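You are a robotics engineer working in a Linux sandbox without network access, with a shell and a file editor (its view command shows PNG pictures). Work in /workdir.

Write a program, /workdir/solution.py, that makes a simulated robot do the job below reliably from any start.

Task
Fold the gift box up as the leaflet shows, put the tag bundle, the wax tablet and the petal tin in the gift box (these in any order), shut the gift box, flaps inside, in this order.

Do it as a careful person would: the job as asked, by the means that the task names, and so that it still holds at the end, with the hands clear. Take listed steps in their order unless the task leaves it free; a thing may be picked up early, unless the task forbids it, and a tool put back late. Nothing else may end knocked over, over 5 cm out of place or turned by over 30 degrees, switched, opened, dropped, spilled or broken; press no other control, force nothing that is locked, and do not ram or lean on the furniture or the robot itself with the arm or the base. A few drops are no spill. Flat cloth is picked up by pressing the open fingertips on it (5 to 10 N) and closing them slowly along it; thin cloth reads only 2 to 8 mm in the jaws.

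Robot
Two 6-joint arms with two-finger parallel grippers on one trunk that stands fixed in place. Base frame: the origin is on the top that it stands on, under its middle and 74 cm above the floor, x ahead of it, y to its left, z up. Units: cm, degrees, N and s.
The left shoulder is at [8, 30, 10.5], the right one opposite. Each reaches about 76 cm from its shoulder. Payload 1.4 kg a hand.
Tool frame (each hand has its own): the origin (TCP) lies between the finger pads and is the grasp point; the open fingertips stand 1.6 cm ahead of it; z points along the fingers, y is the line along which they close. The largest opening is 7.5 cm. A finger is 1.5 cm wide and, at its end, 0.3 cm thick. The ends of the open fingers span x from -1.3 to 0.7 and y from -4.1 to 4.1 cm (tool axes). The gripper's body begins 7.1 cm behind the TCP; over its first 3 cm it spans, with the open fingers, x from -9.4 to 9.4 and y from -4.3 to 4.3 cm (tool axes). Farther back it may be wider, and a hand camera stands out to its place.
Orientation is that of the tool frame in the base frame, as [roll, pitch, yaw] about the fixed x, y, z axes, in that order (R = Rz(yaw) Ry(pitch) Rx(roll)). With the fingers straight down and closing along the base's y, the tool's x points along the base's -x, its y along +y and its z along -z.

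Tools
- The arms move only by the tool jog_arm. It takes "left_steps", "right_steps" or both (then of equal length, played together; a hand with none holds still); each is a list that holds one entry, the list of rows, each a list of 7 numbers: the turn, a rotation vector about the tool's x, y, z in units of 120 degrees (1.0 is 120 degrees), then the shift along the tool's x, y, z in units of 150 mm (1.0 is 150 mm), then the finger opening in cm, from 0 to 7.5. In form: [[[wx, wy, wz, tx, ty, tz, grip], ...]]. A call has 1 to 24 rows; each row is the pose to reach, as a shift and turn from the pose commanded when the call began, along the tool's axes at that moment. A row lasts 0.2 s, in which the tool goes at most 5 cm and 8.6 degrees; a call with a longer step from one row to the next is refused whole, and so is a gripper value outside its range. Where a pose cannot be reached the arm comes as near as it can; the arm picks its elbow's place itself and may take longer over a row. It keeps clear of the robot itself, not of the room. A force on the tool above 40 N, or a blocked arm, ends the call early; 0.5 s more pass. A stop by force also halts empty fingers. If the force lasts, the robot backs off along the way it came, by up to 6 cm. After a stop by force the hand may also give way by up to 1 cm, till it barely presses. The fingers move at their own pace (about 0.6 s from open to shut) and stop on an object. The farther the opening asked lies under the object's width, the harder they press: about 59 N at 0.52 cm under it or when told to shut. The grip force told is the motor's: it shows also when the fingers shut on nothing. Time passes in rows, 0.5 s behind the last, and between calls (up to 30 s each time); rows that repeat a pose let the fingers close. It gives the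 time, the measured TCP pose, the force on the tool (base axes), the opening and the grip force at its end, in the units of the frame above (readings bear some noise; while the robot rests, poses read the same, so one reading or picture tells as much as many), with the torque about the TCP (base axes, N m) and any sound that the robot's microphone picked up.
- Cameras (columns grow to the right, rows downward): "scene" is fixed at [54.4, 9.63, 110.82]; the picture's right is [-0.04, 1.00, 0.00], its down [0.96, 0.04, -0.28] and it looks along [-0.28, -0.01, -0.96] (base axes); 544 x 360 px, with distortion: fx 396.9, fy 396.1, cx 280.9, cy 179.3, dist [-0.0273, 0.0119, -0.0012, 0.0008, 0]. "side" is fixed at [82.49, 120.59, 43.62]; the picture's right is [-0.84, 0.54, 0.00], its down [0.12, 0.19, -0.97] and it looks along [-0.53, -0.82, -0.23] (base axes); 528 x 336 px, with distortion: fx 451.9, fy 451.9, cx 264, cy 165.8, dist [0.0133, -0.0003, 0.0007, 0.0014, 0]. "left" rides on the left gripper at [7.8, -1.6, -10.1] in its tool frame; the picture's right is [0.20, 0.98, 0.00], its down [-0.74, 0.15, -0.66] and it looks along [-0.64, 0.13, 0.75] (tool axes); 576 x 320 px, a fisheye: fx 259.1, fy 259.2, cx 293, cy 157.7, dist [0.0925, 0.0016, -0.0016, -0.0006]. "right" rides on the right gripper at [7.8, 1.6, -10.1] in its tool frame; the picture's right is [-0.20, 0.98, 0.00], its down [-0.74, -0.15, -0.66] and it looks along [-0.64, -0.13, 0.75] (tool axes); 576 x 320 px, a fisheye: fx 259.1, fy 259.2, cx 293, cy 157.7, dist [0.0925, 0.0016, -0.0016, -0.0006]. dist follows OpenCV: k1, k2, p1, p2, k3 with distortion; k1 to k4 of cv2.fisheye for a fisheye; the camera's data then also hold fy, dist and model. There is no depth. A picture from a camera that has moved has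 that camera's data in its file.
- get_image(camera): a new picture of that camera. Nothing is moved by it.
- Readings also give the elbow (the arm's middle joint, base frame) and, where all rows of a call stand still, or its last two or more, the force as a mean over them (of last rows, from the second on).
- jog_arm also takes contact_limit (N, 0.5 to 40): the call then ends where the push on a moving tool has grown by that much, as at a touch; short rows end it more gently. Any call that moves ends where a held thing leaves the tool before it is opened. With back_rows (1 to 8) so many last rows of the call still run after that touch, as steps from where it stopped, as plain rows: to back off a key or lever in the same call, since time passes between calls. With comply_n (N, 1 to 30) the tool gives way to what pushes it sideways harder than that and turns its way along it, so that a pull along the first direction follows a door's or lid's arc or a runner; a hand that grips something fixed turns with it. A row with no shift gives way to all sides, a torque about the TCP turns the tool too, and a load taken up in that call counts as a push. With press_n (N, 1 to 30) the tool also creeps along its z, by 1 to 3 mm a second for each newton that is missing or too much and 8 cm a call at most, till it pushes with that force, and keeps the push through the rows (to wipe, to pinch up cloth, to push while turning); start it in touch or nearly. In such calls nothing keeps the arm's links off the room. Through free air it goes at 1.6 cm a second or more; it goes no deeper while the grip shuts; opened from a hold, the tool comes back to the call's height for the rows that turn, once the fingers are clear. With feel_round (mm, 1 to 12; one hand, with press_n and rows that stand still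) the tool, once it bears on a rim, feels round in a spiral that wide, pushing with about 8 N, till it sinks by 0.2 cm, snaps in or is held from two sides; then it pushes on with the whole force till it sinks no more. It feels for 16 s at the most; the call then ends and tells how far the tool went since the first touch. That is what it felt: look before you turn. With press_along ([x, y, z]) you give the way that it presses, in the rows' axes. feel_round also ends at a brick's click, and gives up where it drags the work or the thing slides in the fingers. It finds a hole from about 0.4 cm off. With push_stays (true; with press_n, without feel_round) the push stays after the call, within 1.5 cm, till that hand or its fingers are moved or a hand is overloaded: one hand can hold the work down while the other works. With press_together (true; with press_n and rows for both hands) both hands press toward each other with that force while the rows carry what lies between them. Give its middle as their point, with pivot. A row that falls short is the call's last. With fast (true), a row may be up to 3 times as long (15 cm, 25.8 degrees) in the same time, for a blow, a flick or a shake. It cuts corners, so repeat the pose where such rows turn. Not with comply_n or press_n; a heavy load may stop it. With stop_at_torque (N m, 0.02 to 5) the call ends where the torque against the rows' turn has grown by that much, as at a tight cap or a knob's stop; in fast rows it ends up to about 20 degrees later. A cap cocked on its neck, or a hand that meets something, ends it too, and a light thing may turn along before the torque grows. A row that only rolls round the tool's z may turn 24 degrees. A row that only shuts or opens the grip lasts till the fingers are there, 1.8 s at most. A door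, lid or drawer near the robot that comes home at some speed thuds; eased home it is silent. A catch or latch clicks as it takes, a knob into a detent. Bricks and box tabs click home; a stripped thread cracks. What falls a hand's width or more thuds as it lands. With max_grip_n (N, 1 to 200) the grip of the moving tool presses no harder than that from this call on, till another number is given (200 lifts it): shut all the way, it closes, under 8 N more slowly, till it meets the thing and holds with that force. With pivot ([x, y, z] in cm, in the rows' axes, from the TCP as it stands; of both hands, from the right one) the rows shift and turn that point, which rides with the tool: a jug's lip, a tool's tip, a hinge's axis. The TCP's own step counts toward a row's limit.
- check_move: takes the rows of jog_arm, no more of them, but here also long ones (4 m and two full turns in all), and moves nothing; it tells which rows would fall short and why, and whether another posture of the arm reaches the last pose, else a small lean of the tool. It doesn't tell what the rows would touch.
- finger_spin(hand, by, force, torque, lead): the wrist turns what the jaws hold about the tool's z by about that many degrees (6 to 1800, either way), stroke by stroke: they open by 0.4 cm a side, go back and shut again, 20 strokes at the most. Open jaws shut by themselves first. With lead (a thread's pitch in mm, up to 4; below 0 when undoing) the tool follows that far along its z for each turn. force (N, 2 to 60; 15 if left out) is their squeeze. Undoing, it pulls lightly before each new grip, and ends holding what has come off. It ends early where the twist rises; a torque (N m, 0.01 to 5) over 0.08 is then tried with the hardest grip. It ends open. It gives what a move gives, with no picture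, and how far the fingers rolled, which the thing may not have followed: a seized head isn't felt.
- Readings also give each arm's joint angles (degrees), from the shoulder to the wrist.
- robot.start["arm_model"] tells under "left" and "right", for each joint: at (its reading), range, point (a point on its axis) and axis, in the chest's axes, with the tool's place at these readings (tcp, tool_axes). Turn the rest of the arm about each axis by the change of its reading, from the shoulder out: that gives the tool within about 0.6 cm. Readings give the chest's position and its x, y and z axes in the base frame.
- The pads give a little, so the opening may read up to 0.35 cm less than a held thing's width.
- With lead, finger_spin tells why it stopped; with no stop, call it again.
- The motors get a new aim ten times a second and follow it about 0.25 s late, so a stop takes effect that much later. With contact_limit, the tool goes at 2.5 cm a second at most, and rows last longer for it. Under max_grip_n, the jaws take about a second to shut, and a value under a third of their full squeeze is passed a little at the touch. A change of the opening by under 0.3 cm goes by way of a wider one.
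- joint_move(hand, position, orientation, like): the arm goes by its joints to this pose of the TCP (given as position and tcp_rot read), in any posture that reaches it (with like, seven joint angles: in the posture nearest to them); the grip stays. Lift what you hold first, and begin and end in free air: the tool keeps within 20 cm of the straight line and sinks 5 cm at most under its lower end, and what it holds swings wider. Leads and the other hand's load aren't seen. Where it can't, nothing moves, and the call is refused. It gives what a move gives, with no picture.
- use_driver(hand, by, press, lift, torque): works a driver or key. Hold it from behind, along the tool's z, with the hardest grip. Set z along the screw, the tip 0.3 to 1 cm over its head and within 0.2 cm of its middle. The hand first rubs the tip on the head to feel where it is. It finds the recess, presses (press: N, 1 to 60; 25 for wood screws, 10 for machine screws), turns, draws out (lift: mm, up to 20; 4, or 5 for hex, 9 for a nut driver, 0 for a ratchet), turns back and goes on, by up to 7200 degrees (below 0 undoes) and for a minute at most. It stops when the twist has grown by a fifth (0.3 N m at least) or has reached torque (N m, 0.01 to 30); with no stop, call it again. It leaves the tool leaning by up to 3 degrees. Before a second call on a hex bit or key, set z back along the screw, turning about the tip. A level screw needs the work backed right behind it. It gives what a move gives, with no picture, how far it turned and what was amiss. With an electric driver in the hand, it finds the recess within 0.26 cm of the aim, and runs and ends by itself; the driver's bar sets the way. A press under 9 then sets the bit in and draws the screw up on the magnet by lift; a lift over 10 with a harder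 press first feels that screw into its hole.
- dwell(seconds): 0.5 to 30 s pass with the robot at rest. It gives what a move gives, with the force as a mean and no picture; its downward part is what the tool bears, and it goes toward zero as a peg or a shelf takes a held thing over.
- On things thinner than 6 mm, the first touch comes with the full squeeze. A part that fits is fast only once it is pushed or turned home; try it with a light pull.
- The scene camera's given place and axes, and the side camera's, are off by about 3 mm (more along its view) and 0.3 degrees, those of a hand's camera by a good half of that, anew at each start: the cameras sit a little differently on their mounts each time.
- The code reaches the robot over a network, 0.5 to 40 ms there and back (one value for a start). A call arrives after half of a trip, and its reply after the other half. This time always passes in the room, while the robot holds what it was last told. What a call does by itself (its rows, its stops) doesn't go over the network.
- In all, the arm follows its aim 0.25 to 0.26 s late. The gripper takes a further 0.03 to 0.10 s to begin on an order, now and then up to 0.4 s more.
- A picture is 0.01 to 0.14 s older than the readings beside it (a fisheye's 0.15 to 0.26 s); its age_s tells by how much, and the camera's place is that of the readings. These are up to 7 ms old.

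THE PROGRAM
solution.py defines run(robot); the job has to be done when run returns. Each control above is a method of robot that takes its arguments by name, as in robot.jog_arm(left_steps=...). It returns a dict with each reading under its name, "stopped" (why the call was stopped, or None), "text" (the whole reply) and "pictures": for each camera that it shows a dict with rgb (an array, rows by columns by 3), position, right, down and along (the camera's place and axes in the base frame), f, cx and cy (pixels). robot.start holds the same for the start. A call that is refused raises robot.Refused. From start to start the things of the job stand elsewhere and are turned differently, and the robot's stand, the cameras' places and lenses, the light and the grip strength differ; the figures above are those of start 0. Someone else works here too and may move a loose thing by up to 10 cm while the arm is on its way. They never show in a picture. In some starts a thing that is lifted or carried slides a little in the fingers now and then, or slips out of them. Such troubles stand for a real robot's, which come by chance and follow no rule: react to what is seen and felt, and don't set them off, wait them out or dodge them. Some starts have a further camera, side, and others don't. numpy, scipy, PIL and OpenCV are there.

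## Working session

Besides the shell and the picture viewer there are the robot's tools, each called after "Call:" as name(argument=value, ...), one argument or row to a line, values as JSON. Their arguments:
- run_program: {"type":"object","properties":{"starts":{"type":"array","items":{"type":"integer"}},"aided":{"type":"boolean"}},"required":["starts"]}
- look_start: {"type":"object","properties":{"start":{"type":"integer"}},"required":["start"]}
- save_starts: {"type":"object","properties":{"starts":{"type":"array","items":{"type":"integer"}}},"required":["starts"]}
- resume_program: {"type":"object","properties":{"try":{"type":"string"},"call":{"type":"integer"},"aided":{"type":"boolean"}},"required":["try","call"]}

Start 0 reads:
time: 0.0
left_position: [39.87, 29.45, 12.47]
left_tcp_rot: [-179.4, 0.2, -179.8]
left_wrist_force: [-0.1, -1.2, 0.5]
left_wrist_torque: [-0.05, 0.02, -0.02]
left_width: 7.53
left_finger_force: 0.0
left_joint angles: [0.6, 24.6, 0.0, 74.5, 80.6, 89.4, 0.8]
left_elbow: [18.89, 29.87, 34.34]
right_position: [39.87, -29.42, 12.44]
right_tcp_rot: [179.4, -0.4, 179.9]
right_wrist_force: [-0.8, 0.4, -0.4]
right_wrist_torque: [0.04, -0.02, 0.01]
right_width: 7.52
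right_finger_force: 0.0
right_joint angles: [0.6, 25.4, 0.0, 73.7, 81.4, 89.4, 0.7]
right_elbow: [19.2, -29.92, 34.39]
chest position: [0.02, -0.02, 10.49]
chest axes: [[1.0, 0.0, 0.0], [0.0, 1.0, 0.0], [0.0, 0.0, 1.0]]
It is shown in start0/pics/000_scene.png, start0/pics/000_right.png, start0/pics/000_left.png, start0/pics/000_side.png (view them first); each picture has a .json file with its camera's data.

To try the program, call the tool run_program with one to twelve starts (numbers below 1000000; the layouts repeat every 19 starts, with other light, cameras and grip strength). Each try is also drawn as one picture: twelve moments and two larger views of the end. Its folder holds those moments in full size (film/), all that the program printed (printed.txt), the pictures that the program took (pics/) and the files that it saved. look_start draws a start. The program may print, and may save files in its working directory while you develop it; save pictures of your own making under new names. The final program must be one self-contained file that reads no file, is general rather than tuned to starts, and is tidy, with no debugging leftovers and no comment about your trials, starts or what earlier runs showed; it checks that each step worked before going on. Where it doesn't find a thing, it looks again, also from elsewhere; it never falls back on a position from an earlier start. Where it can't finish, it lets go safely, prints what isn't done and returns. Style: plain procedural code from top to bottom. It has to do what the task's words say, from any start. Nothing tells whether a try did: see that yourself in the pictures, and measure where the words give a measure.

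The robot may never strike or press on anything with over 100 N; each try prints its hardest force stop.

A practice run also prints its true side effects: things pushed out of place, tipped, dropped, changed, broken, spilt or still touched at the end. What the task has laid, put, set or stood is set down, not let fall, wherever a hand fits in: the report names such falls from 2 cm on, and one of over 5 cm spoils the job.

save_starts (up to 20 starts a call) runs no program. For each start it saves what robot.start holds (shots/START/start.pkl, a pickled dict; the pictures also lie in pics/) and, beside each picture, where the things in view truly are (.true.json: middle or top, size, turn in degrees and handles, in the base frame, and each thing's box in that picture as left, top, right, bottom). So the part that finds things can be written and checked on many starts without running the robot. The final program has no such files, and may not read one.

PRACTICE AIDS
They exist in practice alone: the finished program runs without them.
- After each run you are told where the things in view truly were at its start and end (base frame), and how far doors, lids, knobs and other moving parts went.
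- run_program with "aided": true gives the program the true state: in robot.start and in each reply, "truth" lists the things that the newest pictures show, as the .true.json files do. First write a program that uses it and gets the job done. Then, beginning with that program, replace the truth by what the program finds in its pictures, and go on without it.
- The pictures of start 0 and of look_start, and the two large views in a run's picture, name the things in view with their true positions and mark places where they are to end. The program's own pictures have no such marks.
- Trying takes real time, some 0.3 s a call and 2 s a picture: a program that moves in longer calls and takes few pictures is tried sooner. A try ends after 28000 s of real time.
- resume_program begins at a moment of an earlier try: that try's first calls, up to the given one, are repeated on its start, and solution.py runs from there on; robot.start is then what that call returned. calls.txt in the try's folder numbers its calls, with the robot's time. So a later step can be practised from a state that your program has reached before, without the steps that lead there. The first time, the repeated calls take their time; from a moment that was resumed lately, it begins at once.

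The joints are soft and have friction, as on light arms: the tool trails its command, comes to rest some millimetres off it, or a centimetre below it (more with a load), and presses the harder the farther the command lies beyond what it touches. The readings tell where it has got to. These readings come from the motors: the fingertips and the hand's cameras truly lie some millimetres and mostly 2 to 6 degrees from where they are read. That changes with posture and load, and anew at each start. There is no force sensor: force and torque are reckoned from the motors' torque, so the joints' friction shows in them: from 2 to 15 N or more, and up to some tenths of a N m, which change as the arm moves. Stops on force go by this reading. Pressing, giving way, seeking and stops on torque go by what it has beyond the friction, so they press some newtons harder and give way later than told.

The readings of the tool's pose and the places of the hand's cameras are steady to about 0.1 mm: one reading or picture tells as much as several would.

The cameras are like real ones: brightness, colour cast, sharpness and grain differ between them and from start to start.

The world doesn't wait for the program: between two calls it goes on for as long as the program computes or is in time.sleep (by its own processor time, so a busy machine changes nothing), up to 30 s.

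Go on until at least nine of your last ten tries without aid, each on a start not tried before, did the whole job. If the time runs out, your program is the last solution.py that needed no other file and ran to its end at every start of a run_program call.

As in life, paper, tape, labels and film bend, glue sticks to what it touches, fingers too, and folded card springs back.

```bash
cd /workdir; ls -laR . | head -50; for f in start0/pics/*.json; do echo $f; cat $f; echo; done; nproc; free -g; python3 -V
```

```text
.:
total 16
drwxr-xr-x  4 agent agent 4096 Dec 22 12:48 .
drwxr-xr-x 22 root  root  4096 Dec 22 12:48 ..
drwxr-xr-x  2 agent agent 4096 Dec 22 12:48 pics
drwxr-xr-x  3 agent agent 4096 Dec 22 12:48 start0

./pics:
total 8
drwxr-xr-x 2 agent agent 4096 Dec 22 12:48 .
drwxr-xr-x 4 agent agent 4096 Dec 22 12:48 ..

./start0:
total 12
drwxr-xr-x 3 agent agent 4096 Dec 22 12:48 .
drwxr-xr-x 4 agent agent 4096 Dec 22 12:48 ..
drwxr-xr-x 2 agent agent 4096 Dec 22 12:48 pics

./start0/pics:
total 964
drwxr-xr-x 2 agent agent   4096 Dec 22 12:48 .
drwxr-xr-x 3 agent agent   4096 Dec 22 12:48 ..
-rw-r--r-- 1 agent agent    273 Jan  1  1970 000_left.json
-rw-r--r-- 1 agent agent 233684 Jan  1  1970 000_left.png
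-rw-r--r-- 1 agent agent    273 Jan  1  1970 000_right.json
-rw-r--r-- 1 agent agent 221986 Jan  1  1970 000_right.png
-rw-r--r-- 1 agent agent    272 Jan  1  1970 000_scene.json
-rw-r--r-- 1 agent agent 260499 Jan  1  1970 000_scene.png
-rw-r--r-- 1 agent agent    274 Jan  1  1970 000_side.json
-rw-r--r-- 1 agent agent 235430 Jan  1  1970 000_side.png
start0/pics/000_left.json
{"position": [32.07, 27.95, 22.58], "right": [-0.2069, 0.9783, -0.0112], "down": [0.7354, 0.1631, 0.6577], "along": [0.6453, 0.1279, -0.7532], "f": 259.1, "cx": 293.0, "cy": 157.7, "fy": 259.2, "dist": [0.0925, 0.0016, -0.0016, -0.0006], "model": "fisheye", "age_s": 0.212}
start0/pics/000_right.json
{"position": [32.26, -27.96, 22.61], "right": [0.205, 0.9788, 0.0083], "down": [0.7434, -0.1612, 0.6492], "along": [0.6368, -0.1269, -0.7605], "f": 259.1, "cx": 293.0, "cy": 157.7, "fy": 259.2, "dist": [0.0925, 0.0016, -0.0016, -0.0006], "model": "fisheye", "age_s": 0.213}
start0/pics/000_scene.json
{"position": [54.4, 9.63, 110.82], "right": [-0.0439, 0.999, 0.0], "down": [0.9579, 0.0421, -0.2841], "along": [-0.2838, -0.0125, -0.9588], "f": 396.9, "cx": 280.9, "cy": 179.3, "fy": 396.1, "dist": [-0.0273, 0.0119, -0.0012, 0.0008, 0], "model": "radial", "age_s": 0.113}
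start0/pics/000_side.json
{"position": [82.49, 120.59, 43.62], "right": [-0.8412, 0.5408, 0.0], "down": [0.1232, 0.1916, -0.9737], "along": [-0.5266, -0.8191, -0.2277], "f": 451.9, "cx": 264.0, "cy": 165.8, "fy": 451.9, "dist": [0.0133, -0.0003, 0.0007, 0.0014, 0], "model": "radial", "age_s": 0.097}
2
               total        used        free      shared  buff/cache   available
Mem:               3           0           3           0           0           3
Swap:              0           0           0
Python 3.13.15
```

View /workdir/start0/pics/000_scene.png

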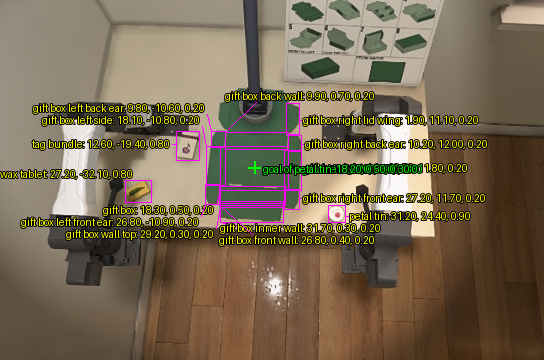

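View /workdir/start0/pics/000_side.png

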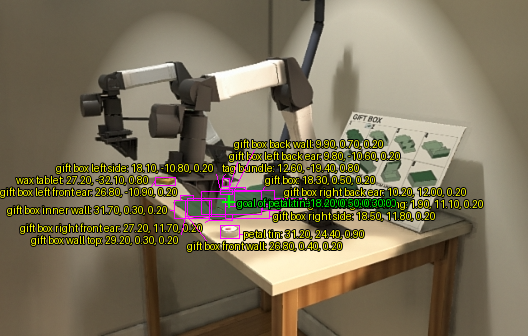

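View /workdir/start0/pics/000_left.png

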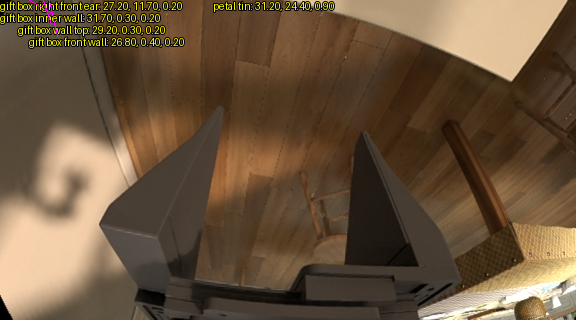

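View /workdir/start0/pics/000_right.png

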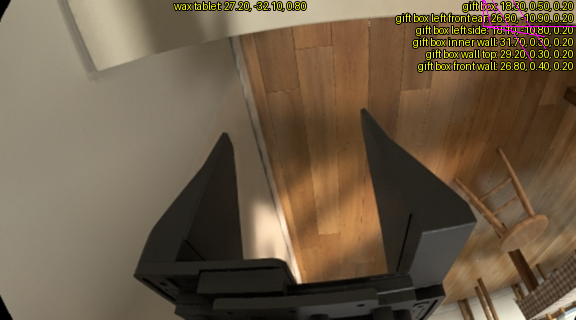

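Call:
save_starts(
  starts=[0,1,2,3,4,5,6,7,8,9,10,11,12,13,14,15,16,17,18],
)

```text
shots/0: start.pkl, pics/000_scene.true.json, pics/000_right.true.json, pics/000_left.true.json, pics/000_side.true.json
shots/1: start.pkl, pics/000_scene.true.json, pics/000_right.true.json, pics/000_left.true.json, pics/000_side.true.json
shots/2: start.pkl, pics/000_scene.true.json, pics/000_right.true.json, pics/000_left.true.json, pics/000_side.true.json
shots/3: start.pkl, pics/000_scene.true.json, pics/000_right.true.json, pics/000_left.true.json, pics/000_side.true.json
shots/4: start.pkl, pics/000_scene.true.json, pics/000_right.true.json, pics/000_left.true.json, pics/000_side.true.json
shots/5: start.pkl, pics/000_scene.true.json, pics/000_right.true.json, pics/000_left.true.json, pics/000_side.true.json
shots/6: start.pkl, pics/000_scene.true.json, pics/000_right.true.json, pics/000_left.true.json, pics/000_side.true.json
shots/7: start.pkl, pics/000_scene.true.json, pics/000_right.true.json, pics/000_left.true.json, pics/000_side.true.json
shots/8: start.pkl, pics/000_scene.true.json, pics/000_right.true.json, pics/000_left.true.json, pics/000_side.true.json
shots/9: start.pkl, pics/000_scene.true.json, pics/000_right.true.json, pics/000_left.true.json, pics/000_side.true.json
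shots/10: start.pkl, pics/000_scene.true.json, pics/000_right.true.json, pics/000_left.true.json, pics/000_side.true.json
shots/11: start.pkl, pics/000_scene.true.json, pics/000_right.true.json, pics/000_left.true.json, pics/000_side.true.json
shots/12: start.pkl, pics/000_scene.true.json, pics/000_right.true.json, pics/000_left.true.json, pics/000_side.true.json
shots/13: start.pkl, pics/000_scene.true.json, pics/000_right.true.json, pics/000_left.true.json, pics/000_side.true.json
shots/14: start.pkl, pics/000_scene.true.json, pics/000_right.true.json, pics/000_left.true.json, pics/000_side.true.json
shots/15: start.pkl, pics/000_scene.true.json, pics/000_right.true.json, pics/000_left.true.json, pics/000_side.true.json
shots/16: start.pkl, pics/000_scene.true.json, pics/000_right.true.json, pics/000_left.true.json, pics/000_side.true.json
shots/17: start.pkl, pics/000_scene.true.json, pics/000_right.true.json, pics/000_left.true.json, pics/000_side.true.json
shots/18: start.pkl, pics/000_scene.true.json, pics/000_right.true.json, pics/000_left.true.json, pics/000_side.true.json
```

```bash
cd /workdir; ls shots/0 shots/0/pics; cat shots/0/pics/000_scene.true.json; python3 -c "
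import pickle
d=pickle.load(open('shots/0/start.pkl','rb'))
for k,v in d.items():
    if k=='pictures':
        for c,p in v.items():
            print(c,{a:(b.shape if a=='rgb' else b) for a,b in p.items()})
    else: print(k,':',v)
"; pip list 2>/dev/null
```

```text
shots/0:
pics
start.pkl

shots/0/pics:
000_left.json
000_left.png
000_left.true.json
000_right.json
000_right.png
000_right.true.json
000_scene.json
000_scene.png
000_scene.true.json
000_side.json
000_side.png
000_side.true.json
{"time_s": 0.0, "things": [{"name": "gift box", "centre": [18.3, 0.5, 0.2], "size": [18.3, 12.5, 0.3], "yaw": 89.0, "tilt": 0, "foot_top_z": [0.0, 0.3], "box": [220, 146, 288, 190]}, {"name": "tag bundle", "centre": [12.6, -19.4, 0.8], "size": [4.8, 8.0, 1.6], "yaw": -97.0, "tilt": 0, "foot_top_z": [0.0, 1.6], "box": [176, 131, 199, 160]}, {"name": "gift box inside", "top": [18.2, 0.5, 0.3], "size": [15.6, 8.8], "yaw": 89.0}, {"name": "wax tablet", "centre": [27.2, -32.1, 0.8], "size": [3.8, 6.2, 1.6], "yaw": 33.0, "tilt": 0, "foot_top_z": [0.0, 1.6], "box": [125, 180, 151, 202]}, {"name": "petal tin", "centre": [31.2, 24.4, 0.9], "size": [4.6, 4.6, 1.7], "yaw": -63.0, "tilt": 0, "foot_top_z": [0.0, 1.7], "box": [328, 205, 345, 222]}, {"name": "gift box right front ear", "centre": [27.2, 11.7, 0.2], "handles": [[29.2, 11.2, 0.2]], "moves": "turns", "axis": [-0.02, -1.0, 0.0], "pivot": [24.5, 11.8, 0.2], "now": -0.0, "shut_open": [90.0, 0.0], "box": [284, 189, 299, 209]}, {"name": "gift box left front ear", "centre": [26.8, -10.9, 0.2], "handles": [[28.9, -10.1, 0.2]], "moves": "turns", "axis": [-0.02, -1.0, 0.0], "pivot": [24.0, -11.0, 0.2], "now": -0.0, "shut_open": [90.0, 0.0], "box": [205, 184, 220, 204]}, {"name": "gift box right side", "centre": [18.5, 11.8, 0.2], "moves": "turns",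 "axis": [1.0, -0.02, 0.0], "pivot": [18.5, 9.7, 0.2], "now": 0.0, "shut_open": [90.0, 0.0], "box": [284, 150, 301, 190]}, {"name": "gift box left side", "centre": [18.1, -10.8, 0.2], "moves": "turns", "axis": [-1.0, 0.02, 0.0], "pivot": [18.2, -8.6, 0.2], "now": 0.0, "shut_open": [90.0, 0.0], "box": [206, 146, 225, 185]}, {"name": "gift box inner wall", "centre": [31.7, 0.3, 0.2], "handles": [[33.0, 0.3, 0.2]], "moves": "turns", "axis": [-0.02, -1.0, 0.0], "pivot": [29.6, 0.3, 0.2], "now": 0.0, "shut_open": [90.0, 0.0], "box": [220, 203, 283, 222]}, {"name": "gift box wall top", "centre": [29.2, 0.3, 0.2], "moves": "turns", "axis": [-0.02, -1.0, 0.0], "pivot": [28.9, 0.3, 0.2], "now": -0.0, "shut_open": [90.0, 0.0], "box": [220, 201, 283, 207]}, {"name": "gift box front wall", "centre": [26.8, 0.4, 0.2], "moves": "turns", "axis": [-0.02, -1.0, 0.0], "pivot": [24.6, 0.4, 0.2], "now": -0.0, "shut_open": [90.0, 0.0], "box": [219, 186, 285, 205]}, {"name": "gift box right back ear", "centre": [10.2, 12.0, 0.2], "handles": [[8.4, 11.6, 0.2]], "moves": "turns", "axis": [0.02, 1.0, 0.0], "pivot": [12.6, 12.0, 0.2], "now": 0.0, "shut_open": [90.0, 0.0], "box": [288, 135, 301, 151]}, {"name": "gift box left back ear", "centre": [9.8, -10.6, 0.2], "handles": [[8.0, -9.7, 0.2]], "moves": "turns", "axis": [0.02, 1.0, 0.0], "pivot": [12.2, -10.7, 0.2], "now": 0.0, "shut_open": [90.0, 0.0], "box": [211, 131, 225, 147]}, {"name": "gift box back wall", "centre": [9.9, 0.7, 0.2], "moves": "turns", "axis": [0.02, 1.0, 0.0], "pivot": [12.1, 0.6, 0.2], "now": -0.0, "shut_open": [90.0, 0.0], "box": [225, 132, 288, 149]}, {"name": "gift box right lid wing", "centre": [1.9, 11.1, 0.2], "handles": [[1.0, 12.2, 0.2]], "moves": "turns", "axis": [1.0, -0.02, 0.0], "pivot": [2.2, 9.5, 0.2], "now":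 0.0, "shut_open": [90.0, 0.0], "box": [286, 103, 299, 134]}]}stopped : None
text : time: 0.0
left_position: [39.87, 29.45, 12.47]
left_tcp_rot: [-179.4, 0.2, -179.8]
left_wrist_force: [-0.1, -1.2, 0.5]
left_wrist_torque: [-0.05, 0.02, -0.02]
left_width: 7.53
left_finger_force: 0.0
left_joint angles: [0.6, 24.6, 0.0, 74.5, 80.6, 89.4, 0.8]
left_elbow: [18.89, 29.87, 34.34]
right_position: [39.87, -29.42, 12.44]
right_tcp_rot: [179.4, -0.4, 179.9]
right_wrist_force: [-0.8, 0.4, -0.4]
right_wrist_torque: [0.04, -0.02, 0.01]
right_width: 7.52
right_finger_force: 0.0
right_joint angles: [0.6, 25.4, 0.0, 73.7, 81.4, 89.4, 0.7]
right_elbow: [19.2, -29.92, 34.39]
chest position: [0.02, -0.02, 10.49]
chest axes: [[1.0, 0.0, 0.0], [0.0, 1.0, 0.0], [0.0, 0.0, 1.0]]
time : 0.0
left_position : [39.87, 29.45, 12.47]
left_tcp_rot : [-179.4, 0.2, -179.8]
left_wrist_force : [-0.1, -1.2, 0.5]
left_wrist_torque : [-0.05, 0.02, -0.02]
left_width : 7.53
left_finger_force : 0.0
left_joint angles : [0.6, 24.6, 0.0, 74.5, 80.6, 89.4, 0.8]
left_elbow : [18.89, 29.87, 34.34]
right_position : [39.87, -29.42, 12.44]
right_tcp_rot : [179.4, -0.4, 179.9]
right_wrist_force : [-0.8, 0.4, -0.4]
right_wrist_torque : [0.04, -0.02, 0.01]
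right_width : 7.52
right_finger_force : 0.0
right_joint angles : [0.6, 25.4, 0.0, 73.7, 81.4, 89.4, 0.7]
right_elbow : [19.2, -29.92, 34.39]
chest position : [0.02, -0.02, 10.49]
chest axes : [[1.0, 0.0, 0.0], [0.0, 1.0, 0.0], [0.0, 0.0, 1.0]]
scene {'position': array([ 54.4 ,   9.63, 110.82]), 'right': array([-0.0439,  0.999 ,  0.    ]), 'down': array([ 0.9579,  0.0421, -0.2841]), 'along': array([-0.2838, -0.0125, -0.9588]), 'f': 396.9, 'cx': 280.9, 'cy': 179.3, 'fy': 396.1, 'dist': array([-0.0273,  0.0119, -0.0012,  0.0008,  0.    ]), 'model': 'radial', 'age_s': 0.113, 'rgb': (360, 544, 3)}
right {'position': array([ 32.26, -27.96,  22.61]), 'right': array([0.205 , 0.9788, 0.0083]), 'down': array([ 0.7434, -0.1612,  0.6492]), 'along': array([ 0.6368, -0.1269, -0.7605]), 'f': 259.1, 'cx': 293.0, 'cy': 157.7, 'fy': 259.2, 'dist': array([ 0.0925,  0.0016, -0.0016, -0.0006]), 'model': 'fisheye', 'age_s': 0.213, 'rgb': (320, 576, 3)}
left {'position': array([32.07, 27.95, 22.58]), 'right': array([-0.2069,  0.9783, -0.0112]), 'down': array([0.7354, 0.1631, 0.6577]), 'along': array([ 0.6453,  0.1279, -0.7532]), 'f': 259.1, 'cx': 293.0, 'cy': 157.7, 'fy': 259.2, 'dist': array([ 0.0925,  0.0016, -0.0016, -0.0006]), 'model': 'fisheye', 'age_s': 0.212, 'rgb': (320, 576, 3)}
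side {'position': array([ 82.49, 120.59,  43.62]), 'right': array([-0.8412,  0.5408,  0.    ]), 'down': array([ 0.1232,  0.1916, -0.9737]), 'along': array([-0.5266, -0.8191, -0.2277]), 'f': 451.9, 'cx': 264.0, 'cy': 165.8, 'fy': 451.9, 'dist': array([ 0.0133, -0.0003,  0.0007,  0.0014,  0.    ]), 'model': 'radial', 'age_s': 0.097, 'rgb': (336, 528, 3)}
arm_model : {'left': {'at': [0.55, 24.64, 0.0, 74.54, 80.58, 89.42, 0.8], 'range': [[-148.0, 173.0], [-88.0, 118.0], [0.0, 0.0], [2.0, 175.0], [-88.0, 88.0], [2.0, 178.0], [-118.0, 118.0]], 'point': [[6.0, 30.0, -4.09], [8.0, 29.98, 0.0], [8.0, 29.98, 0.0], [19.01, 29.87, 24.0], [44.15, 29.63, 26.01], [48.13, 29.59, 18.63], [44.19, 29.59, 15.08]], 'axis': [[0.0, 0.0, -1.0], [0.0097, 1.0, 0.0], [0.0, 0.0, 0.0], [0.0097, 1.0, 0.0], [0.0097, 1.0, 0.0], [0.9999, -0.0097, 0.0042], [-0.0041, 0.0102, 0.9999]], 'slides': [False, False, False, False, False, False, False], 'tcp': [39.85, 29.44, 1.97], 'tool_axes': [[-1.0, -0.0043, -0.0041], [-0.0042, 0.9999, -0.0102], [0.0041, -0.0102, -0.9999]]}, 'right': {'at': [0.58, 25.35, 0.0, 73.65, 81.41, 89.4, 0.69], 'range': [[-148.0, 173.0], [-88.0, 118.0], [0.0, 0.0], [2.0, 175.0], [-88.0, 88.0], [2.0, 178.0], [-118.0, 118.0]], 'point': [[6.0, -30.0, -4.09], [8.0, -29.98, 0.0], [8.0, -29.98, 0.0], [19.3, -29.86, 23.86], [44.44, -29.61, 25.95], [48.34, -29.57, 18.52], [44.36, -29.57, 15.02]], 'axis': [[0.0, 0.0, 1.0], [-0.0101, 0.9999, 0.0], [0.0, 0.0, 0.0], [-0.0101, 0.9999, 0.0], [-0.0101, 0.9999, 0.0], [-0.9999, -0.0101, 0.0072], [-0.0073, 0.0103, -0.9999]], 'slides': [False, False, False, False, False, False, False], 'tcp': [39.87, -29.43, 1.95], 'tool_axes': [[-1.0, 0.0019, 0.0073], [0.002, 0.9999, 0.0103], [-0.0073, 0.0103, -0.9999]]}}
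```

```bash
cd /workdir; mkdir -p v; python3 -c "
from PIL import Image
im=Image.open('shots/0/pics/000_scene.png')
im.crop((100,0,440,260)).resize((1360,1040),Image.LANCZOS).save('v/a.png')
im.crop((275,0,430,95)).resize((1240,760),Image.LANCZOS).save('v/b.png')
W=Image.new('RGB',(544*3,300*3))
for k in range(2):
  for i in range(9):
    W.paste(Image.open(f'shots/{k*9+i+1}/pics/000_scene.png').crop((0,0,544,300)),(544*(i%3),300*(i//3)))
  W.save(f'v/m{k}.png')
"
python3 -c "
import json,pickle
for s in range(19):
    t=json.load(open(f'shots/{s}/pics/000_scene.true.json'))['things']
    d=pickle.load(open(f'shots/{s}/start.pkl','rb'))
    print(s,list(d['pictures']),d['pictures']['scene']['position'],d['left_position'],d['chest position'])
    for x in t:
        if 'size' in x: print('   ',x['name'],x.get('centre',x.get('top')),x['size'],x['yaw'])
"
```

```text
0 ['scene', 'right', 'left', 'side'] [ 54.4    9.63 110.82] [39.87, 29.45, 12.47] [0.02, -0.02, 10.49]
    gift box [18.3, 0.5, 0.2] [18.3, 12.5, 0.3] 89.0
    tag bundle [12.6, -19.4, 0.8] [4.8, 8.0, 1.6] -97.0
    gift box inside [18.2, 0.5, 0.3] [15.6, 8.8] 89.0
    wax tablet [27.2, -32.1, 0.8] [3.8, 6.2, 1.6] 33.0
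    petal tin [31.2, 24.4, 0.9] [4.6, 4.6, 1.7] -63.0
1 ['scene', 'right', 'left', 'side'] [ 36.23 -15.41 110.62] [39.78, 29.42, 11.79] [-0.0, 0.01, 10.5]
    gift box [17.5, -9.6, 0.2] [18.3, 12.5, 0.3] 118.0
    tag bundle [23.5, -33.3, 0.8] [4.8, 8.0, 1.6] -48.0
    gift box inside [17.4, -9.7, 0.3] [15.6, 8.8] 118.0
    wax tablet [20.0, -48.8, 0.8] [3.8, 6.2, 1.6] -2.0
    petal tin [11.4, 11.3, 0.9] [4.6, 4.6, 1.7] -176.0
2 ['scene', 'right', 'left', 'side'] [ 47.78  26.99 104.81] [39.81, 29.4, 11.73] [0.0, 0.0, 10.52]
    gift box [16.7, 13.4, 0.2] [18.3, 12.5, 0.3] 93.0
    tag bundle [22.4, -10.7, 0.8] [4.8, 8.0, 1.6] -106.0
    gift box inside [16.6, 13.4, 0.3] [15.6, 8.8] 93.0
    wax tablet [0.9, -9.8, 0.8] [3.8, 6.2, 1.6] -106.0
    petal tin [17.5, 41.4, 0.9] [4.6, 4.6, 1.7] -114.0
3 ['scene', 'right', 'left', 'side'] [ 36.14  27.49 109.66] [39.77, 29.36, 12.91] [-0.08, -0.06, 10.49]
    gift box [22.0, 4.6, 0.2] [18.3, 12.5, 0.3] 158.0
    tag bundle [36.6, -23.2, 0.8] [4.8, 8.0, 1.6] -82.0
    gift box inside [21.9, 4.4, 0.3] [15.6, 8.8] 158.0
    wax tablet [38.6, -10.6, 0.8] [3.8, 6.2, 1.6] 169.0
    petal tin [2.1, 13.9, 0.9] [4.6, 4.6, 1.7] 138.0
4 ['scene', 'right', 'left', 'side'] [ 33.98   3.41 108.16] [39.74, 29.44, 11.84] [0.01, -0.0, 10.5]
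    gift box [21.1, -14.9, 0.2] [18.3, 12.5, 0.3] 81.0
    tag bundle [15.3, -48.8, 0.8] [4.8, 8.0, 1.6] -97.0
    gift box inside [21.0, -14.9, 0.3] [15.6, 8.8] 81.0
    wax tablet [22.0, -31.7, 0.8] [3.8, 6.2, 1.6] 79.0
    petal tin [16.4, 4.8, 0.9] [4.6, 4.6, 1.7] 156.0
5 ['scene', 'right', 'left', 'side'] [ 34.82  -7.43 109.68] [39.78, 29.36, 11.75] [0.03, 0.01, 10.5]
    gift box [18.8, 7.8, 0.2] [18.3, 12.5, 0.3] 93.0
    tag bundle [0.9, -14.5, 0.8] [4.8, 8.0, 1.6] -157.0
    gift box inside [18.6, 7.8, 0.3] [15.6, 8.8] 93.0
    wax tablet [25.7, -12.2, 0.8] [3.8, 6.2, 1.6] 90.0
    petal tin [24.8, 28.4, 0.9] [4.6, 4.6, 1.7] 87.0
6 ['scene', 'right', 'left', 'side'] [ 40.36   7.47 111.38] [39.78, 29.46, 11.7] [-0.0, -0.01, 10.52]
    gift box [18.5, -9.0, 0.2] [18.3, 12.5, 0.3] 89.0
    tag bundle [24.5, -36.4, 0.8] [4.8, 8.0, 1.6] -45.0
    gift box inside [18.3, -9.0, 0.3] [15.6, 8.8] 89.0
    wax tablet [17.9, -48.0, 0.8] [3.8, 6.2, 1.6] -111.0
    petal tin [17.5, 13.9, 0.9] [4.6, 4.6, 1.7] -156.0
7 ['scene', 'right', 'left', 'side'] [ 28.18  11.34 105.98] [39.69, 29.45, 12.63] [0.01, -0.01, 10.49]
    gift box [20.1, -8.2, 0.2] [18.3, 12.5, 0.3] 94.0
    tag bundle [2.4, -47.6, 0.8] [4.8, 8.0, 1.6] 89.0
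    gift box inside [19.9, -8.2, 0.3] [15.6, 8.8] 94.0
    wax tablet [18.2, -39.2, 0.8] [3.8, 6.2, 1.6] -31.0
    petal tin [16.9, 18.8, 0.9] [4.6, 4.6, 1.7] 73.0
8 ['scene', 'right', 'left', 'side'] [ 41.72 -32.61 108.25] [39.75, 29.4, 11.8] [-0.01, -0.01, 10.51]
    gift box [13.7, -2.4, 0.2] [18.3, 12.5, 0.3] 91.0
    tag bundle [21.2, -39.0, 0.8] [4.8, 8.0, 1.6] -84.0
    gift box inside [13.5, -2.4, 0.3] [15.6, 8.8] 91.0
    wax tablet [13.3, -50.4, 0.8] [3.8, 6.2, 1.6] 143.0
    petal tin [22.0, 17.7, 0.9] [4.6, 4.6, 1.7] 31.0
9 ['scene', 'right', 'left', 'side'] [ 39.2    5.13 113.2 ] [39.7, 29.4, 11.08] [0.0, -0.01, 10.5]
    gift box [21.7, 11.9, 0.2] [18.3, 12.5, 0.3] 88.0
    tag bundle [7.4, -9.7, 0.8] [4.8, 8.0, 1.6] 78.0
    gift box inside [21.5, 11.9, 0.3] [15.6, 8.8] 88.0
    wax tablet [24.8, -31.4, 0.8] [3.8, 6.2, 1.6] -44.0
    petal tin [23.5, 33.1, 0.9] [4.6, 4.6, 1.7] -59.0
10 ['scene', 'right', 'left', 'side'] [ 36.12  -6.43 111.09] [39.75, 29.46, 11.76] [-0.01, 0.01, 10.51]
    gift box [18.2, -4.7, 0.2] [18.3, 12.5, 0.3] 71.0
    tag bundle [12.7, -56.0, 0.8] [4.8, 8.0, 1.6] 37.0
    gift box inside [18.1, -4.7, 0.3] [15.6, 8.8] 71.0
    wax tablet [1.8, -46.6, 0.8] [3.8, 6.2, 1.6] 150.0
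    petal tin [21.9, 14.7, 0.9] [4.6, 4.6, 1.7] -68.0
11 ['scene', 'right', 'left', 'side'] [ 34.2   -1.64 109.73] [39.72, 29.42, 11.76] [0.0, -0.01, 10.51]
    gift box [20.6, 9.5, 0.2] [18.3, 12.5, 0.3] 82.0
    tag bundle [14.6, -21.1, 0.8] [4.8, 8.0, 1.6] -28.0
    gift box inside [20.5, 9.5, 0.3] [15.6, 8.8] 82.0
    wax tablet [24.2, -16.4, 0.8] [3.8, 6.2, 1.6] 177.0
    petal tin [22.1, 30.1, 0.9] [4.6, 4.6, 1.7] -129.0
12 ['scene', 'right', 'left', 'side'] [ 42.6   11.06 108.18] [39.74, 29.43, 12.02] [-0.08, -0.04, 10.49]
    gift box [24.0, 2.7, 0.2] [18.3, 12.5, 0.3] 124.0
    tag bundle [46.6, -12.0, 0.8] [4.8, 8.0, 1.6] -105.0
    gift box inside [23.8, 2.6, 0.3] [15.6, 8.8] 124.0
    wax tablet [34.7, -14.6, 0.8] [3.8, 6.2, 1.6] -45.0
    petal tin [-0.7, 21.2, 0.9] [4.6, 4.6, 1.7] 75.0
13 ['scene', 'right', 'left', 'side'] [ 50.08 -22.4  101.34] [39.76, 29.41, 11.71] [-0.01, -0.01, 10.5]
    gift box [15.8, -12.0, 0.2] [18.3, 12.5, 0.3] 86.0
    tag bundle [6.2, -45.0, 0.8] [4.8, 8.0, 1.6] -109.0
    gift box inside [15.6, -11.9, 0.3] [15.6, 8.8] 86.0
    wax tablet [19.0, -43.2, 0.8] [3.8, 6.2, 1.6] -172.0
    petal tin [21.8, 8.9, 0.9] [4.6, 4.6, 1.7] -160.0
14 ['scene', 'right', 'left', 'side'] [ 37.96 -27.01 113.1 ] [39.77, 29.41, 11.69] [-0.0, 0.0, 10.52]
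    gift box [19.9, -7.8, 0.2] [18.3, 12.5, 0.3] 82.0
    tag bundle [18.0, -39.7, 0.8] [4.8, 8.0, 1.6] -168.0
    gift box inside [19.7, -7.8, 0.3] [15.6, 8.8] 82.0
    wax tablet [11.2, -56.9, 0.8] [3.8, 6.2, 1.6] 171.0
    petal tin [25.7, 15.8, 0.9] [4.6, 4.6, 1.7] -46.0
15 ['scene', 'right', 'left', 'side'] [ 35.27  28.74 104.31] [39.73, 29.4, 11.72] [0.01, 0.02, 10.49]
    gift box [21.9, 13.4, 0.2] [18.3, 12.5, 0.3] 89.0
    tag bundle [21.4, -16.5, 0.8] [4.8, 8.0, 1.6] 172.0
    gift box inside [21.7, 13.4, 0.3] [15.6, 8.8] 89.0
    wax tablet [12.3, -13.4, 0.8] [3.8, 6.2, 1.6] 111.0
    petal tin [10.9, 45.0, 0.9] [4.6, 4.6, 1.7] -37.0
16 ['scene', 'right', 'left', 'side'] [ 45.41  -2.07 143.51] [39.73, 29.4, 11.7] [0.0, 0.01, 10.5]
    gift box [20.4, -13.6, 0.2] [18.3, 12.5, 0.3] 107.0
    tag bundle [17.2, -37.6, 0.8] [4.8, 8.0, 1.6] 130.0
    gift box inside [20.3, -13.6, 0.3] [15.6, 8.8] 107.0
    wax tablet [21.1, -48.4, 0.8] [3.8, 6.2, 1.6] -99.0
    petal tin [14.6, 11.0, 0.9] [4.6, 4.6, 1.7] -158.0
17 ['scene', 'right', 'left', 'side'] [ 30.64 -19.29 112.37] [39.75, 29.37, 11.74] [-0.03, 0.0, 10.52]
    gift box [13.5, -12.8, 0.2] [18.3, 12.5, 0.3] 101.0
    tag bundle [19.1, -42.6, 0.8] [4.8, 8.0, 1.6] 123.0
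    gift box inside [13.4, -12.8, 0.3] [15.6, 8.8] 101.0
    wax tablet [14.7, -55.7, 0.8] [3.8, 6.2, 1.6] -156.0
    petal tin [16.6, 12.3, 0.9] [4.6, 4.6, 1.7] -17.0
18 ['scene', 'right', 'left', 'side'] [ 36.83  -7.95 111.44] [39.69, 29.4, 11.8] [-0.01, -0.0, 10.5]
    gift box [19.2, -14.6, 0.2] [18.3, 12.5, 0.3] 83.0
    tag bundle [13.8, -47.8, 0.8] [4.8, 8.0, 1.6] 23.0
    gift box inside [19.1, -14.5, 0.3] [15.6, 8.8] 83.0
    wax tablet [26.4, -34.3, 0.8] [3.8, 6.2, 1.6] -168.0
    petal tin [23.9, 14.9, 0.9] [4.6, 4.6, 1.7] 148.0
```

View /workdir/v/a.png

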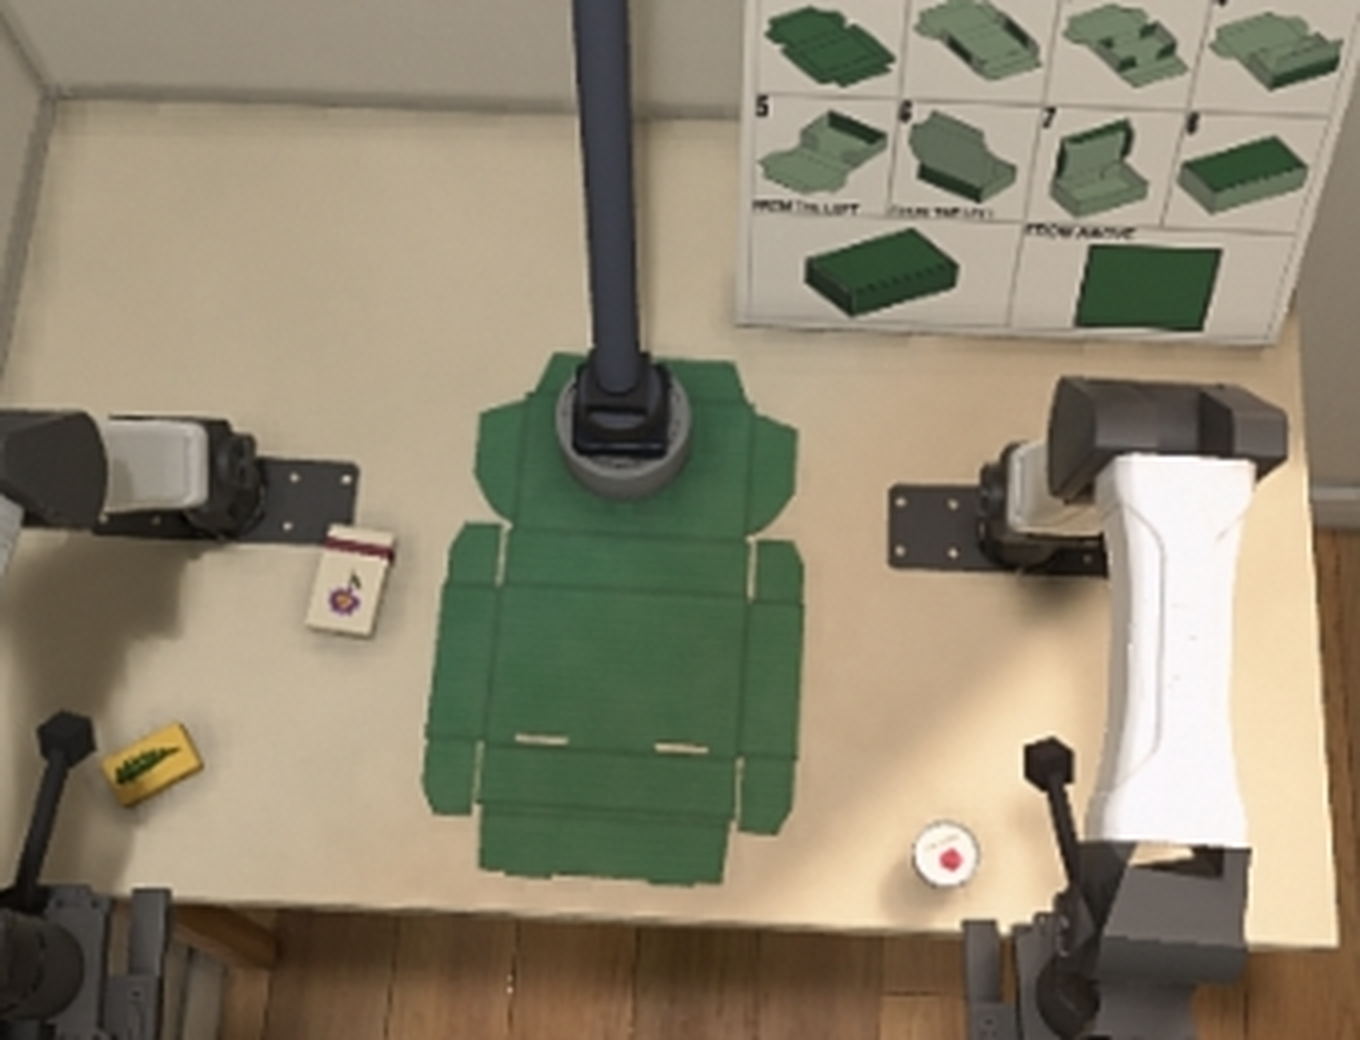

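View /workdir/v/m0.png

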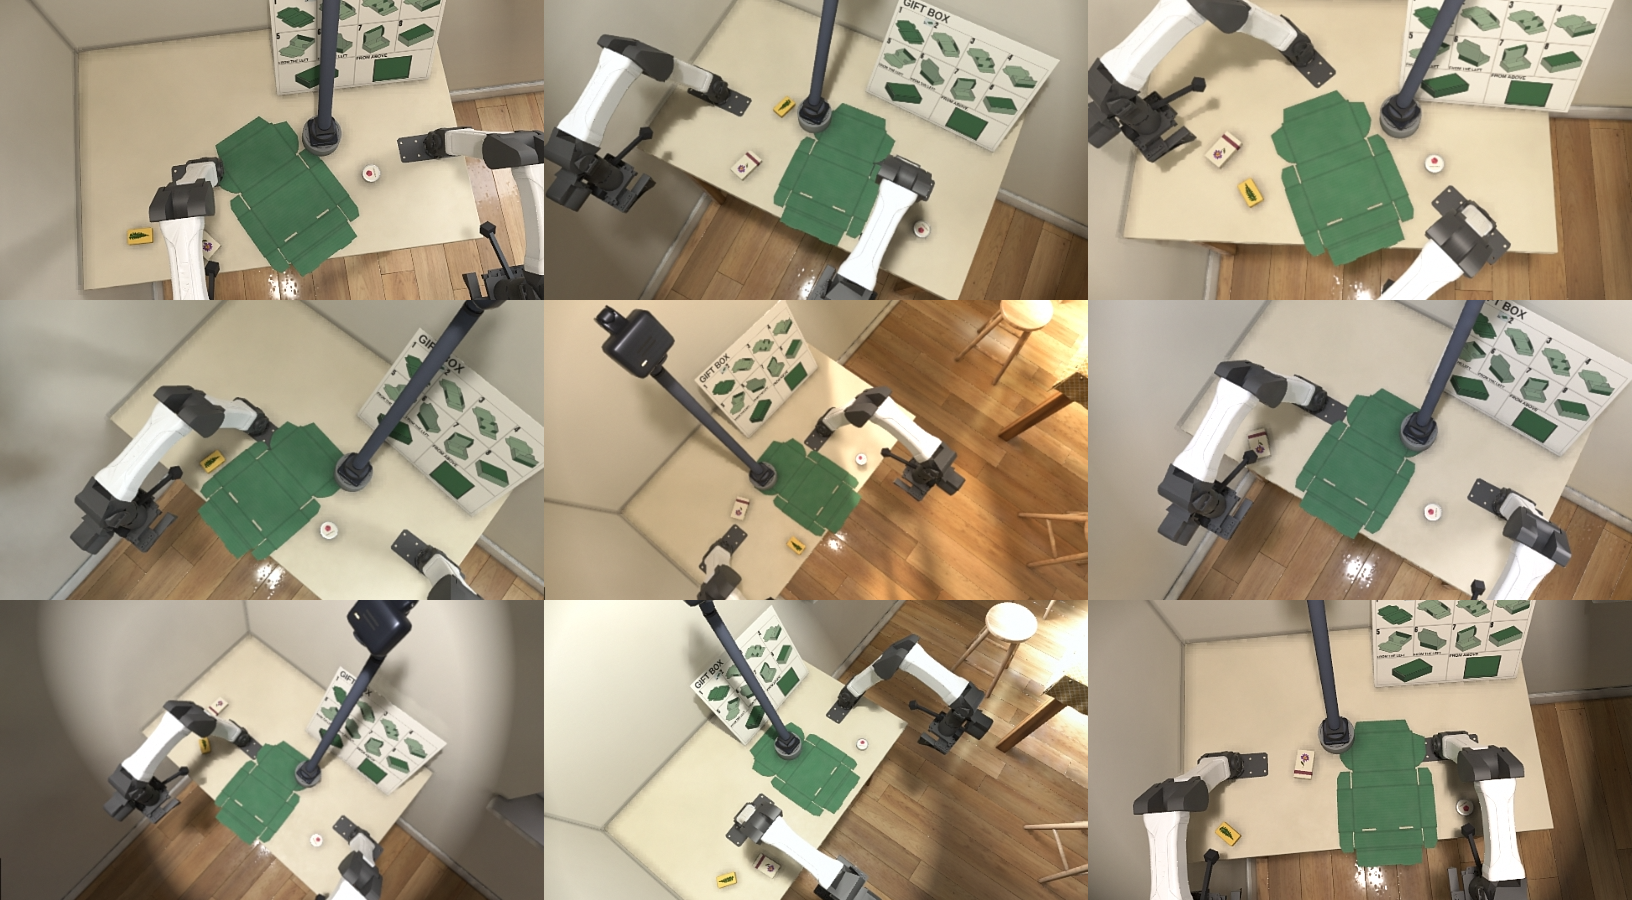

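```bash
cd /workdir; python3 -c "
from PIL import Image
im=Image.open('shots/2/pics/000_scene.png')
im.crop((310,0,530,160)).resize((1320,960),Image.LANCZOS).save('v/b.png')
W=Image.new('RGB',(528*3,336*3))
for i in range(9):
    W.paste(Image.open(f'shots/{i}/pics/000_side.png'),(528*(i%3),336*(i//3)))
W.save(f'v/s.png')
"; python3 -c "
import json
for s in (9,3):
  for x in json.load(open(f'shots/{s}/pics/000_scene.true.json'))['things']: print(x)
"
```

```text
{'name': 'gift box', 'centre': [21.7, 11.9, 0.2], 'size': [18.3, 12.5, 0.3], 'yaw': 88.0, 'tilt': 0, 'foot_top_z': [0.0, 0.3], 'box': [264, 184, 334, 233]}
{'name': 'tag bundle', 'centre': [7.4, -9.7, 0.8], 'size': [4.8, 8.0, 1.6], 'yaw': 78.0, 'tilt': 0, 'foot_top_z': [0.0, 1.6], 'box': [205, 149, 227, 180]}
{'name': 'gift box inside', 'top': [21.5, 11.9, 0.3], 'size': [15.6, 8.8], 'yaw': 88.0}
{'name': 'wax tablet', 'centre': [24.8, -31.4, 0.8], 'size': [3.8, 6.2, 1.6], 'yaw': -44.0, 'tilt': 0, 'foot_top_z': [0.0, 1.6], 'box': [127, 222, 153, 246]}
{'name': 'petal tin', 'centre': [23.5, 33.1, 0.9], 'size': [4.6, 4.6, 1.7], 'yaw': -59.0, 'tilt': 0, 'foot_top_z': [0.0, 1.7], 'box': [368, 199, 385, 216]}
{'name': 'gift box right front ear', 'centre': [30.7, 22.9, 0.2], 'handles': [[32.8, 22.3, 0.2]], 'moves': 'turns', 'axis': [-0.04, -1.0, 0.0], 'pivot': [28.0, 23.0, 0.2], 'now': -0.0, 'shut_open': [90.0, 0.0], 'box': [335, 227, 350, 248]}
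{'name': 'gift box inner wall', 'centre': [35.0, 11.4, 0.2], 'handles': [[36.3, 11.3, 0.2]], 'moves': 'turns', 'axis': [-0.04, -1.0, 0.0], 'pivot': [32.9, 11.5, 0.2], 'now': -0.0, 'shut_open': [90.0, 0.0], 'box': [268, 247, 334, 267]}
{'name': 'gift box right side', 'centre': [22.1, 23.2, 0.2], 'moves': 'turns', 'axis': [1.0, -0.04, 0.0], 'pivot': [22.0, 21.0, 0.2], 'now': 0.0, 'shut_open': [90.0, 0.0], 'box': [330, 184, 349, 228]}
{'name': 'gift box wall top', 'centre': [32.6, 11.5, 0.2], 'moves': 'turns', 'axis': [-0.04, -1.0, 0.0], 'pivot': [32.2, 11.5, 0.2], 'now': -0.0, 'shut_open': [90.0, 0.0], 'box': [268, 246, 334, 251]}
{'name': 'gift box front wall', 'centre': [30.1, 11.6, 0.2], 'moves': 'turns', 'axis': [-0.04, -1.0, 0.0], 'pivot': [27.9, 11.7, 0.2], 'now': -0.0, 'shut_open': [90.0, 0.0], 'box': [266, 229, 336, 249]}
{'name': 'gift box right back ear', 'centre': [13.7, 23.5, 0.2], 'handles': [[11.9, 23.2, 0.2]], 'moves': 'turns', 'axis': [0.04, 1.0, 0.0], 'pivot': [16.2, 23.5, 0.2], 'now': 0.0, 'shut_open': [90.0, 0.0], 'box': [330, 168, 345, 185]}
{'name': 'gift box left front ear', 'centre': [29.8, 0.3, 0.2], 'handles': [[32.0, 1.1, 0.2]], 'moves': 'turns', 'axis': [-0.04, -1.0, 0.0], 'pivot': [27.1, 0.3, 0.2], 'now': -0.0, 'shut_open': [90.0, 0.0], 'box': [251, 231, 266, 253]}
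{'name': 'gift box back wall', 'centre': [13.2, 12.2, 0.2], 'moves': 'turns', 'axis': [0.04, 1.0, 0.0], 'pivot': [15.4, 12.1, 0.2], 'now': -0.0, 'shut_open': [90.0, 0.0], 'box': [263, 169, 330, 188]}
{'name': 'gift box left side', 'centre': [21.2, 0.6, 0.2], 'moves': 'turns', 'axis': [-1.0, 0.04, 0.0], 'pivot': [21.3, 2.8, 0.2], 'now': 0.0, 'shut_open': [90.0, 0.0], 'box': [249, 189, 266, 232]}
{'name': 'gift box right lid wing', 'centre': [5.5, 22.8, 0.2], 'handles': [[4.5, 24.0, 0.2]], 'moves': 'turns', 'axis': [1.0, -0.04, 0.0], 'pivot': [5.7, 21.2, 0.2], 'now': 0.0, 'shut_open': [90.0, 0.0], 'box': [324, 132, 338, 167]}
{'name': 'gift box lid', 'centre': [5.3, 12.5, 0.2], 'moves': 'turns', 'axis': [0.04, 1.0, 0.0], 'pivot': [11.1, 12.3, 0.2], 'now': -0.0, 'shut_open': [90.0, 0.0], 'box': [264, 131, 327, 173]}
{'name': 'gift box', 'centre': [22.0, 4.6, 0.2], 'size': [18.3, 12.5, 0.3], 'yaw': 158.0, 'tilt': 0, 'foot_top_z': [0.0, 0.3], 'box': [213, 155, 304, 231]}
{'name': 'tag bundle', 'centre': [36.6, -23.2, 0.8], 'size': [4.8, 8.0, 1.6], 'yaw': -82.0, 'tilt': 0, 'foot_top_z': [0.0, 1.6], 'box': [117, 131, 155, 169]}
{'name': 'gift box inside', 'top': [21.9, 4.4, 0.3], 'size': [15.6, 8.8], 'yaw': 158.0}
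{'name': 'wax tablet', 'centre': [38.6, -10.6, 0.8], 'size': [3.8, 6.2, 1.6], 'yaw': 169.0, 'tilt': 0, 'foot_top_z': [0.0, 1.6], 'box': [149, 178, 176, 208]}
{'name': 'petal tin', 'centre': [2.1, 13.9, 0.9], 'size': [4.6, 4.6, 1.7], 'yaw': 138.0, 'tilt': 0, 'foot_top_z': [0.0, 1.7], 'box': [336, 154, 357, 174]}
{'name': 'gift box inner wall', 'centre': [26.9, 17.0, 0.2], 'handles': [[27.4, 18.2, 0.2]], 'moves': 'turns', 'axis': [0.93, -0.37, 0.0], 'pivot': [26.1, 15.0, 0.2], 'now': -0.0, 'shut_open': [90.0, 0.0], 'box': [240, 222, 317, 267]}
{'name': 'gift box left lid wing', 'centre': [25.4, -14.6, 0.2], 'handles': [[26.0, -15.9, 0.2]], 'moves': 'turns', 'axis': [-0.37, -0.93, 0.0], 'pivot': [24.0, -13.8, 0.2], 'now': 0.0, 'shut_open': [90.0, 0.0], 'box': [183, 126, 208, 163]}
{'name': 'gift box wall top', 'centre': [26.0, 14.7, 0.2], 'moves': 'turns', 'axis': [0.93, -0.37, 0.0], 'pivot': [25.9, 14.4, 0.2], 'now': -0.0, 'shut_open': [90.0, 0.0], 'box': [239, 220, 311, 250]}
{'name': 'gift box left front ear', 'centre': [35.6, 8.4, 0.2], 'handles': [[35.6, 10.7, 0.2]], 'moves': 'turns', 'axis': [0.93, -0.37, 0.0], 'pivot': [34.7, 5.9, 0.2], 'now': -0.0, 'shut_open': [90.0, 0.0], 'box': [214, 230, 237, 256]}
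{'name': 'gift box front wall', 'centre': [25.1, 12.4, 0.2], 'moves': 'turns', 'axis': [0.93, -0.37, 0.0], 'pivot': [24.3, 10.4, 0.2], 'now': -0.0, 'shut_open': [90.0, 0.0], 'box': [231, 203, 312, 248]}
{'name': 'gift box left back ear', 'centre': [29.3, -7.3, 0.2], 'handles': [[27.9, -8.7, 0.2]], 'moves': 'turns', 'axis': [-0.93, 0.37, 0.0], 'pivot': [30.3, -5.1, 0.2], 'now': 0.0, 'shut_open': [90.0, 0.0], 'box': [193, 165, 212, 189]}
{'name': 'gift box right front ear', 'centre': [14.7, 16.8, 0.2], 'handles': [[15.8, 18.6, 0.2]], 'moves': 'turns', 'axis': [0.93, -0.37, 0.0], 'pivot': [13.6, 14.3, 0.2], 'now': -0.0, 'shut_open': [90.0, 0.0], 'box': [305, 195, 326, 223]}
{'name': 'gift box lid flap', 'centre': [13.1, -17.5, 0.2], 'handles': [[12.8, -18.4, 0.2]], 'moves': 'turns', 'axis': [-0.93, 0.37, 0.0], 'pivot': [13.8, -15.9, 0.2], 'now': 0.0, 'shut_open': [90.0, 0.0], 'box': [195, 90, 257, 123]}
{'name': 'gift box lid', 'centre': [15.9, -10.6, 0.2], 'moves': 'turns', 'axis': [-0.93, 0.37, 0.0], 'pivot': [18.0, -5.2, 0.2], 'now': -0.0, 'shut_open': [90.0, 0.0], 'box': [193, 99, 277, 165]}
{'name': 'gift box left side', 'centre': [32.5, 0.4, 0.2], 'moves': 'turns', 'axis': [-0.37, -0.93, 0.0], 'pivot': [30.5, 1.2, 0.2], 'now': 0.0, 'shut_open': [90.0, 0.0], 'box': [197, 183, 230, 236]}
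{'name': 'gift box back wall', 'centre': [18.8, -3.2, 0.2], 'moves': 'turns', 'axis': [-0.93, 0.37, 0.0], 'pivot': [19.6, -1.2, 0.2], 'now': -0.0, 'shut_open': [90.0, 0.0], 'box': [207, 139, 284, 182]}
```

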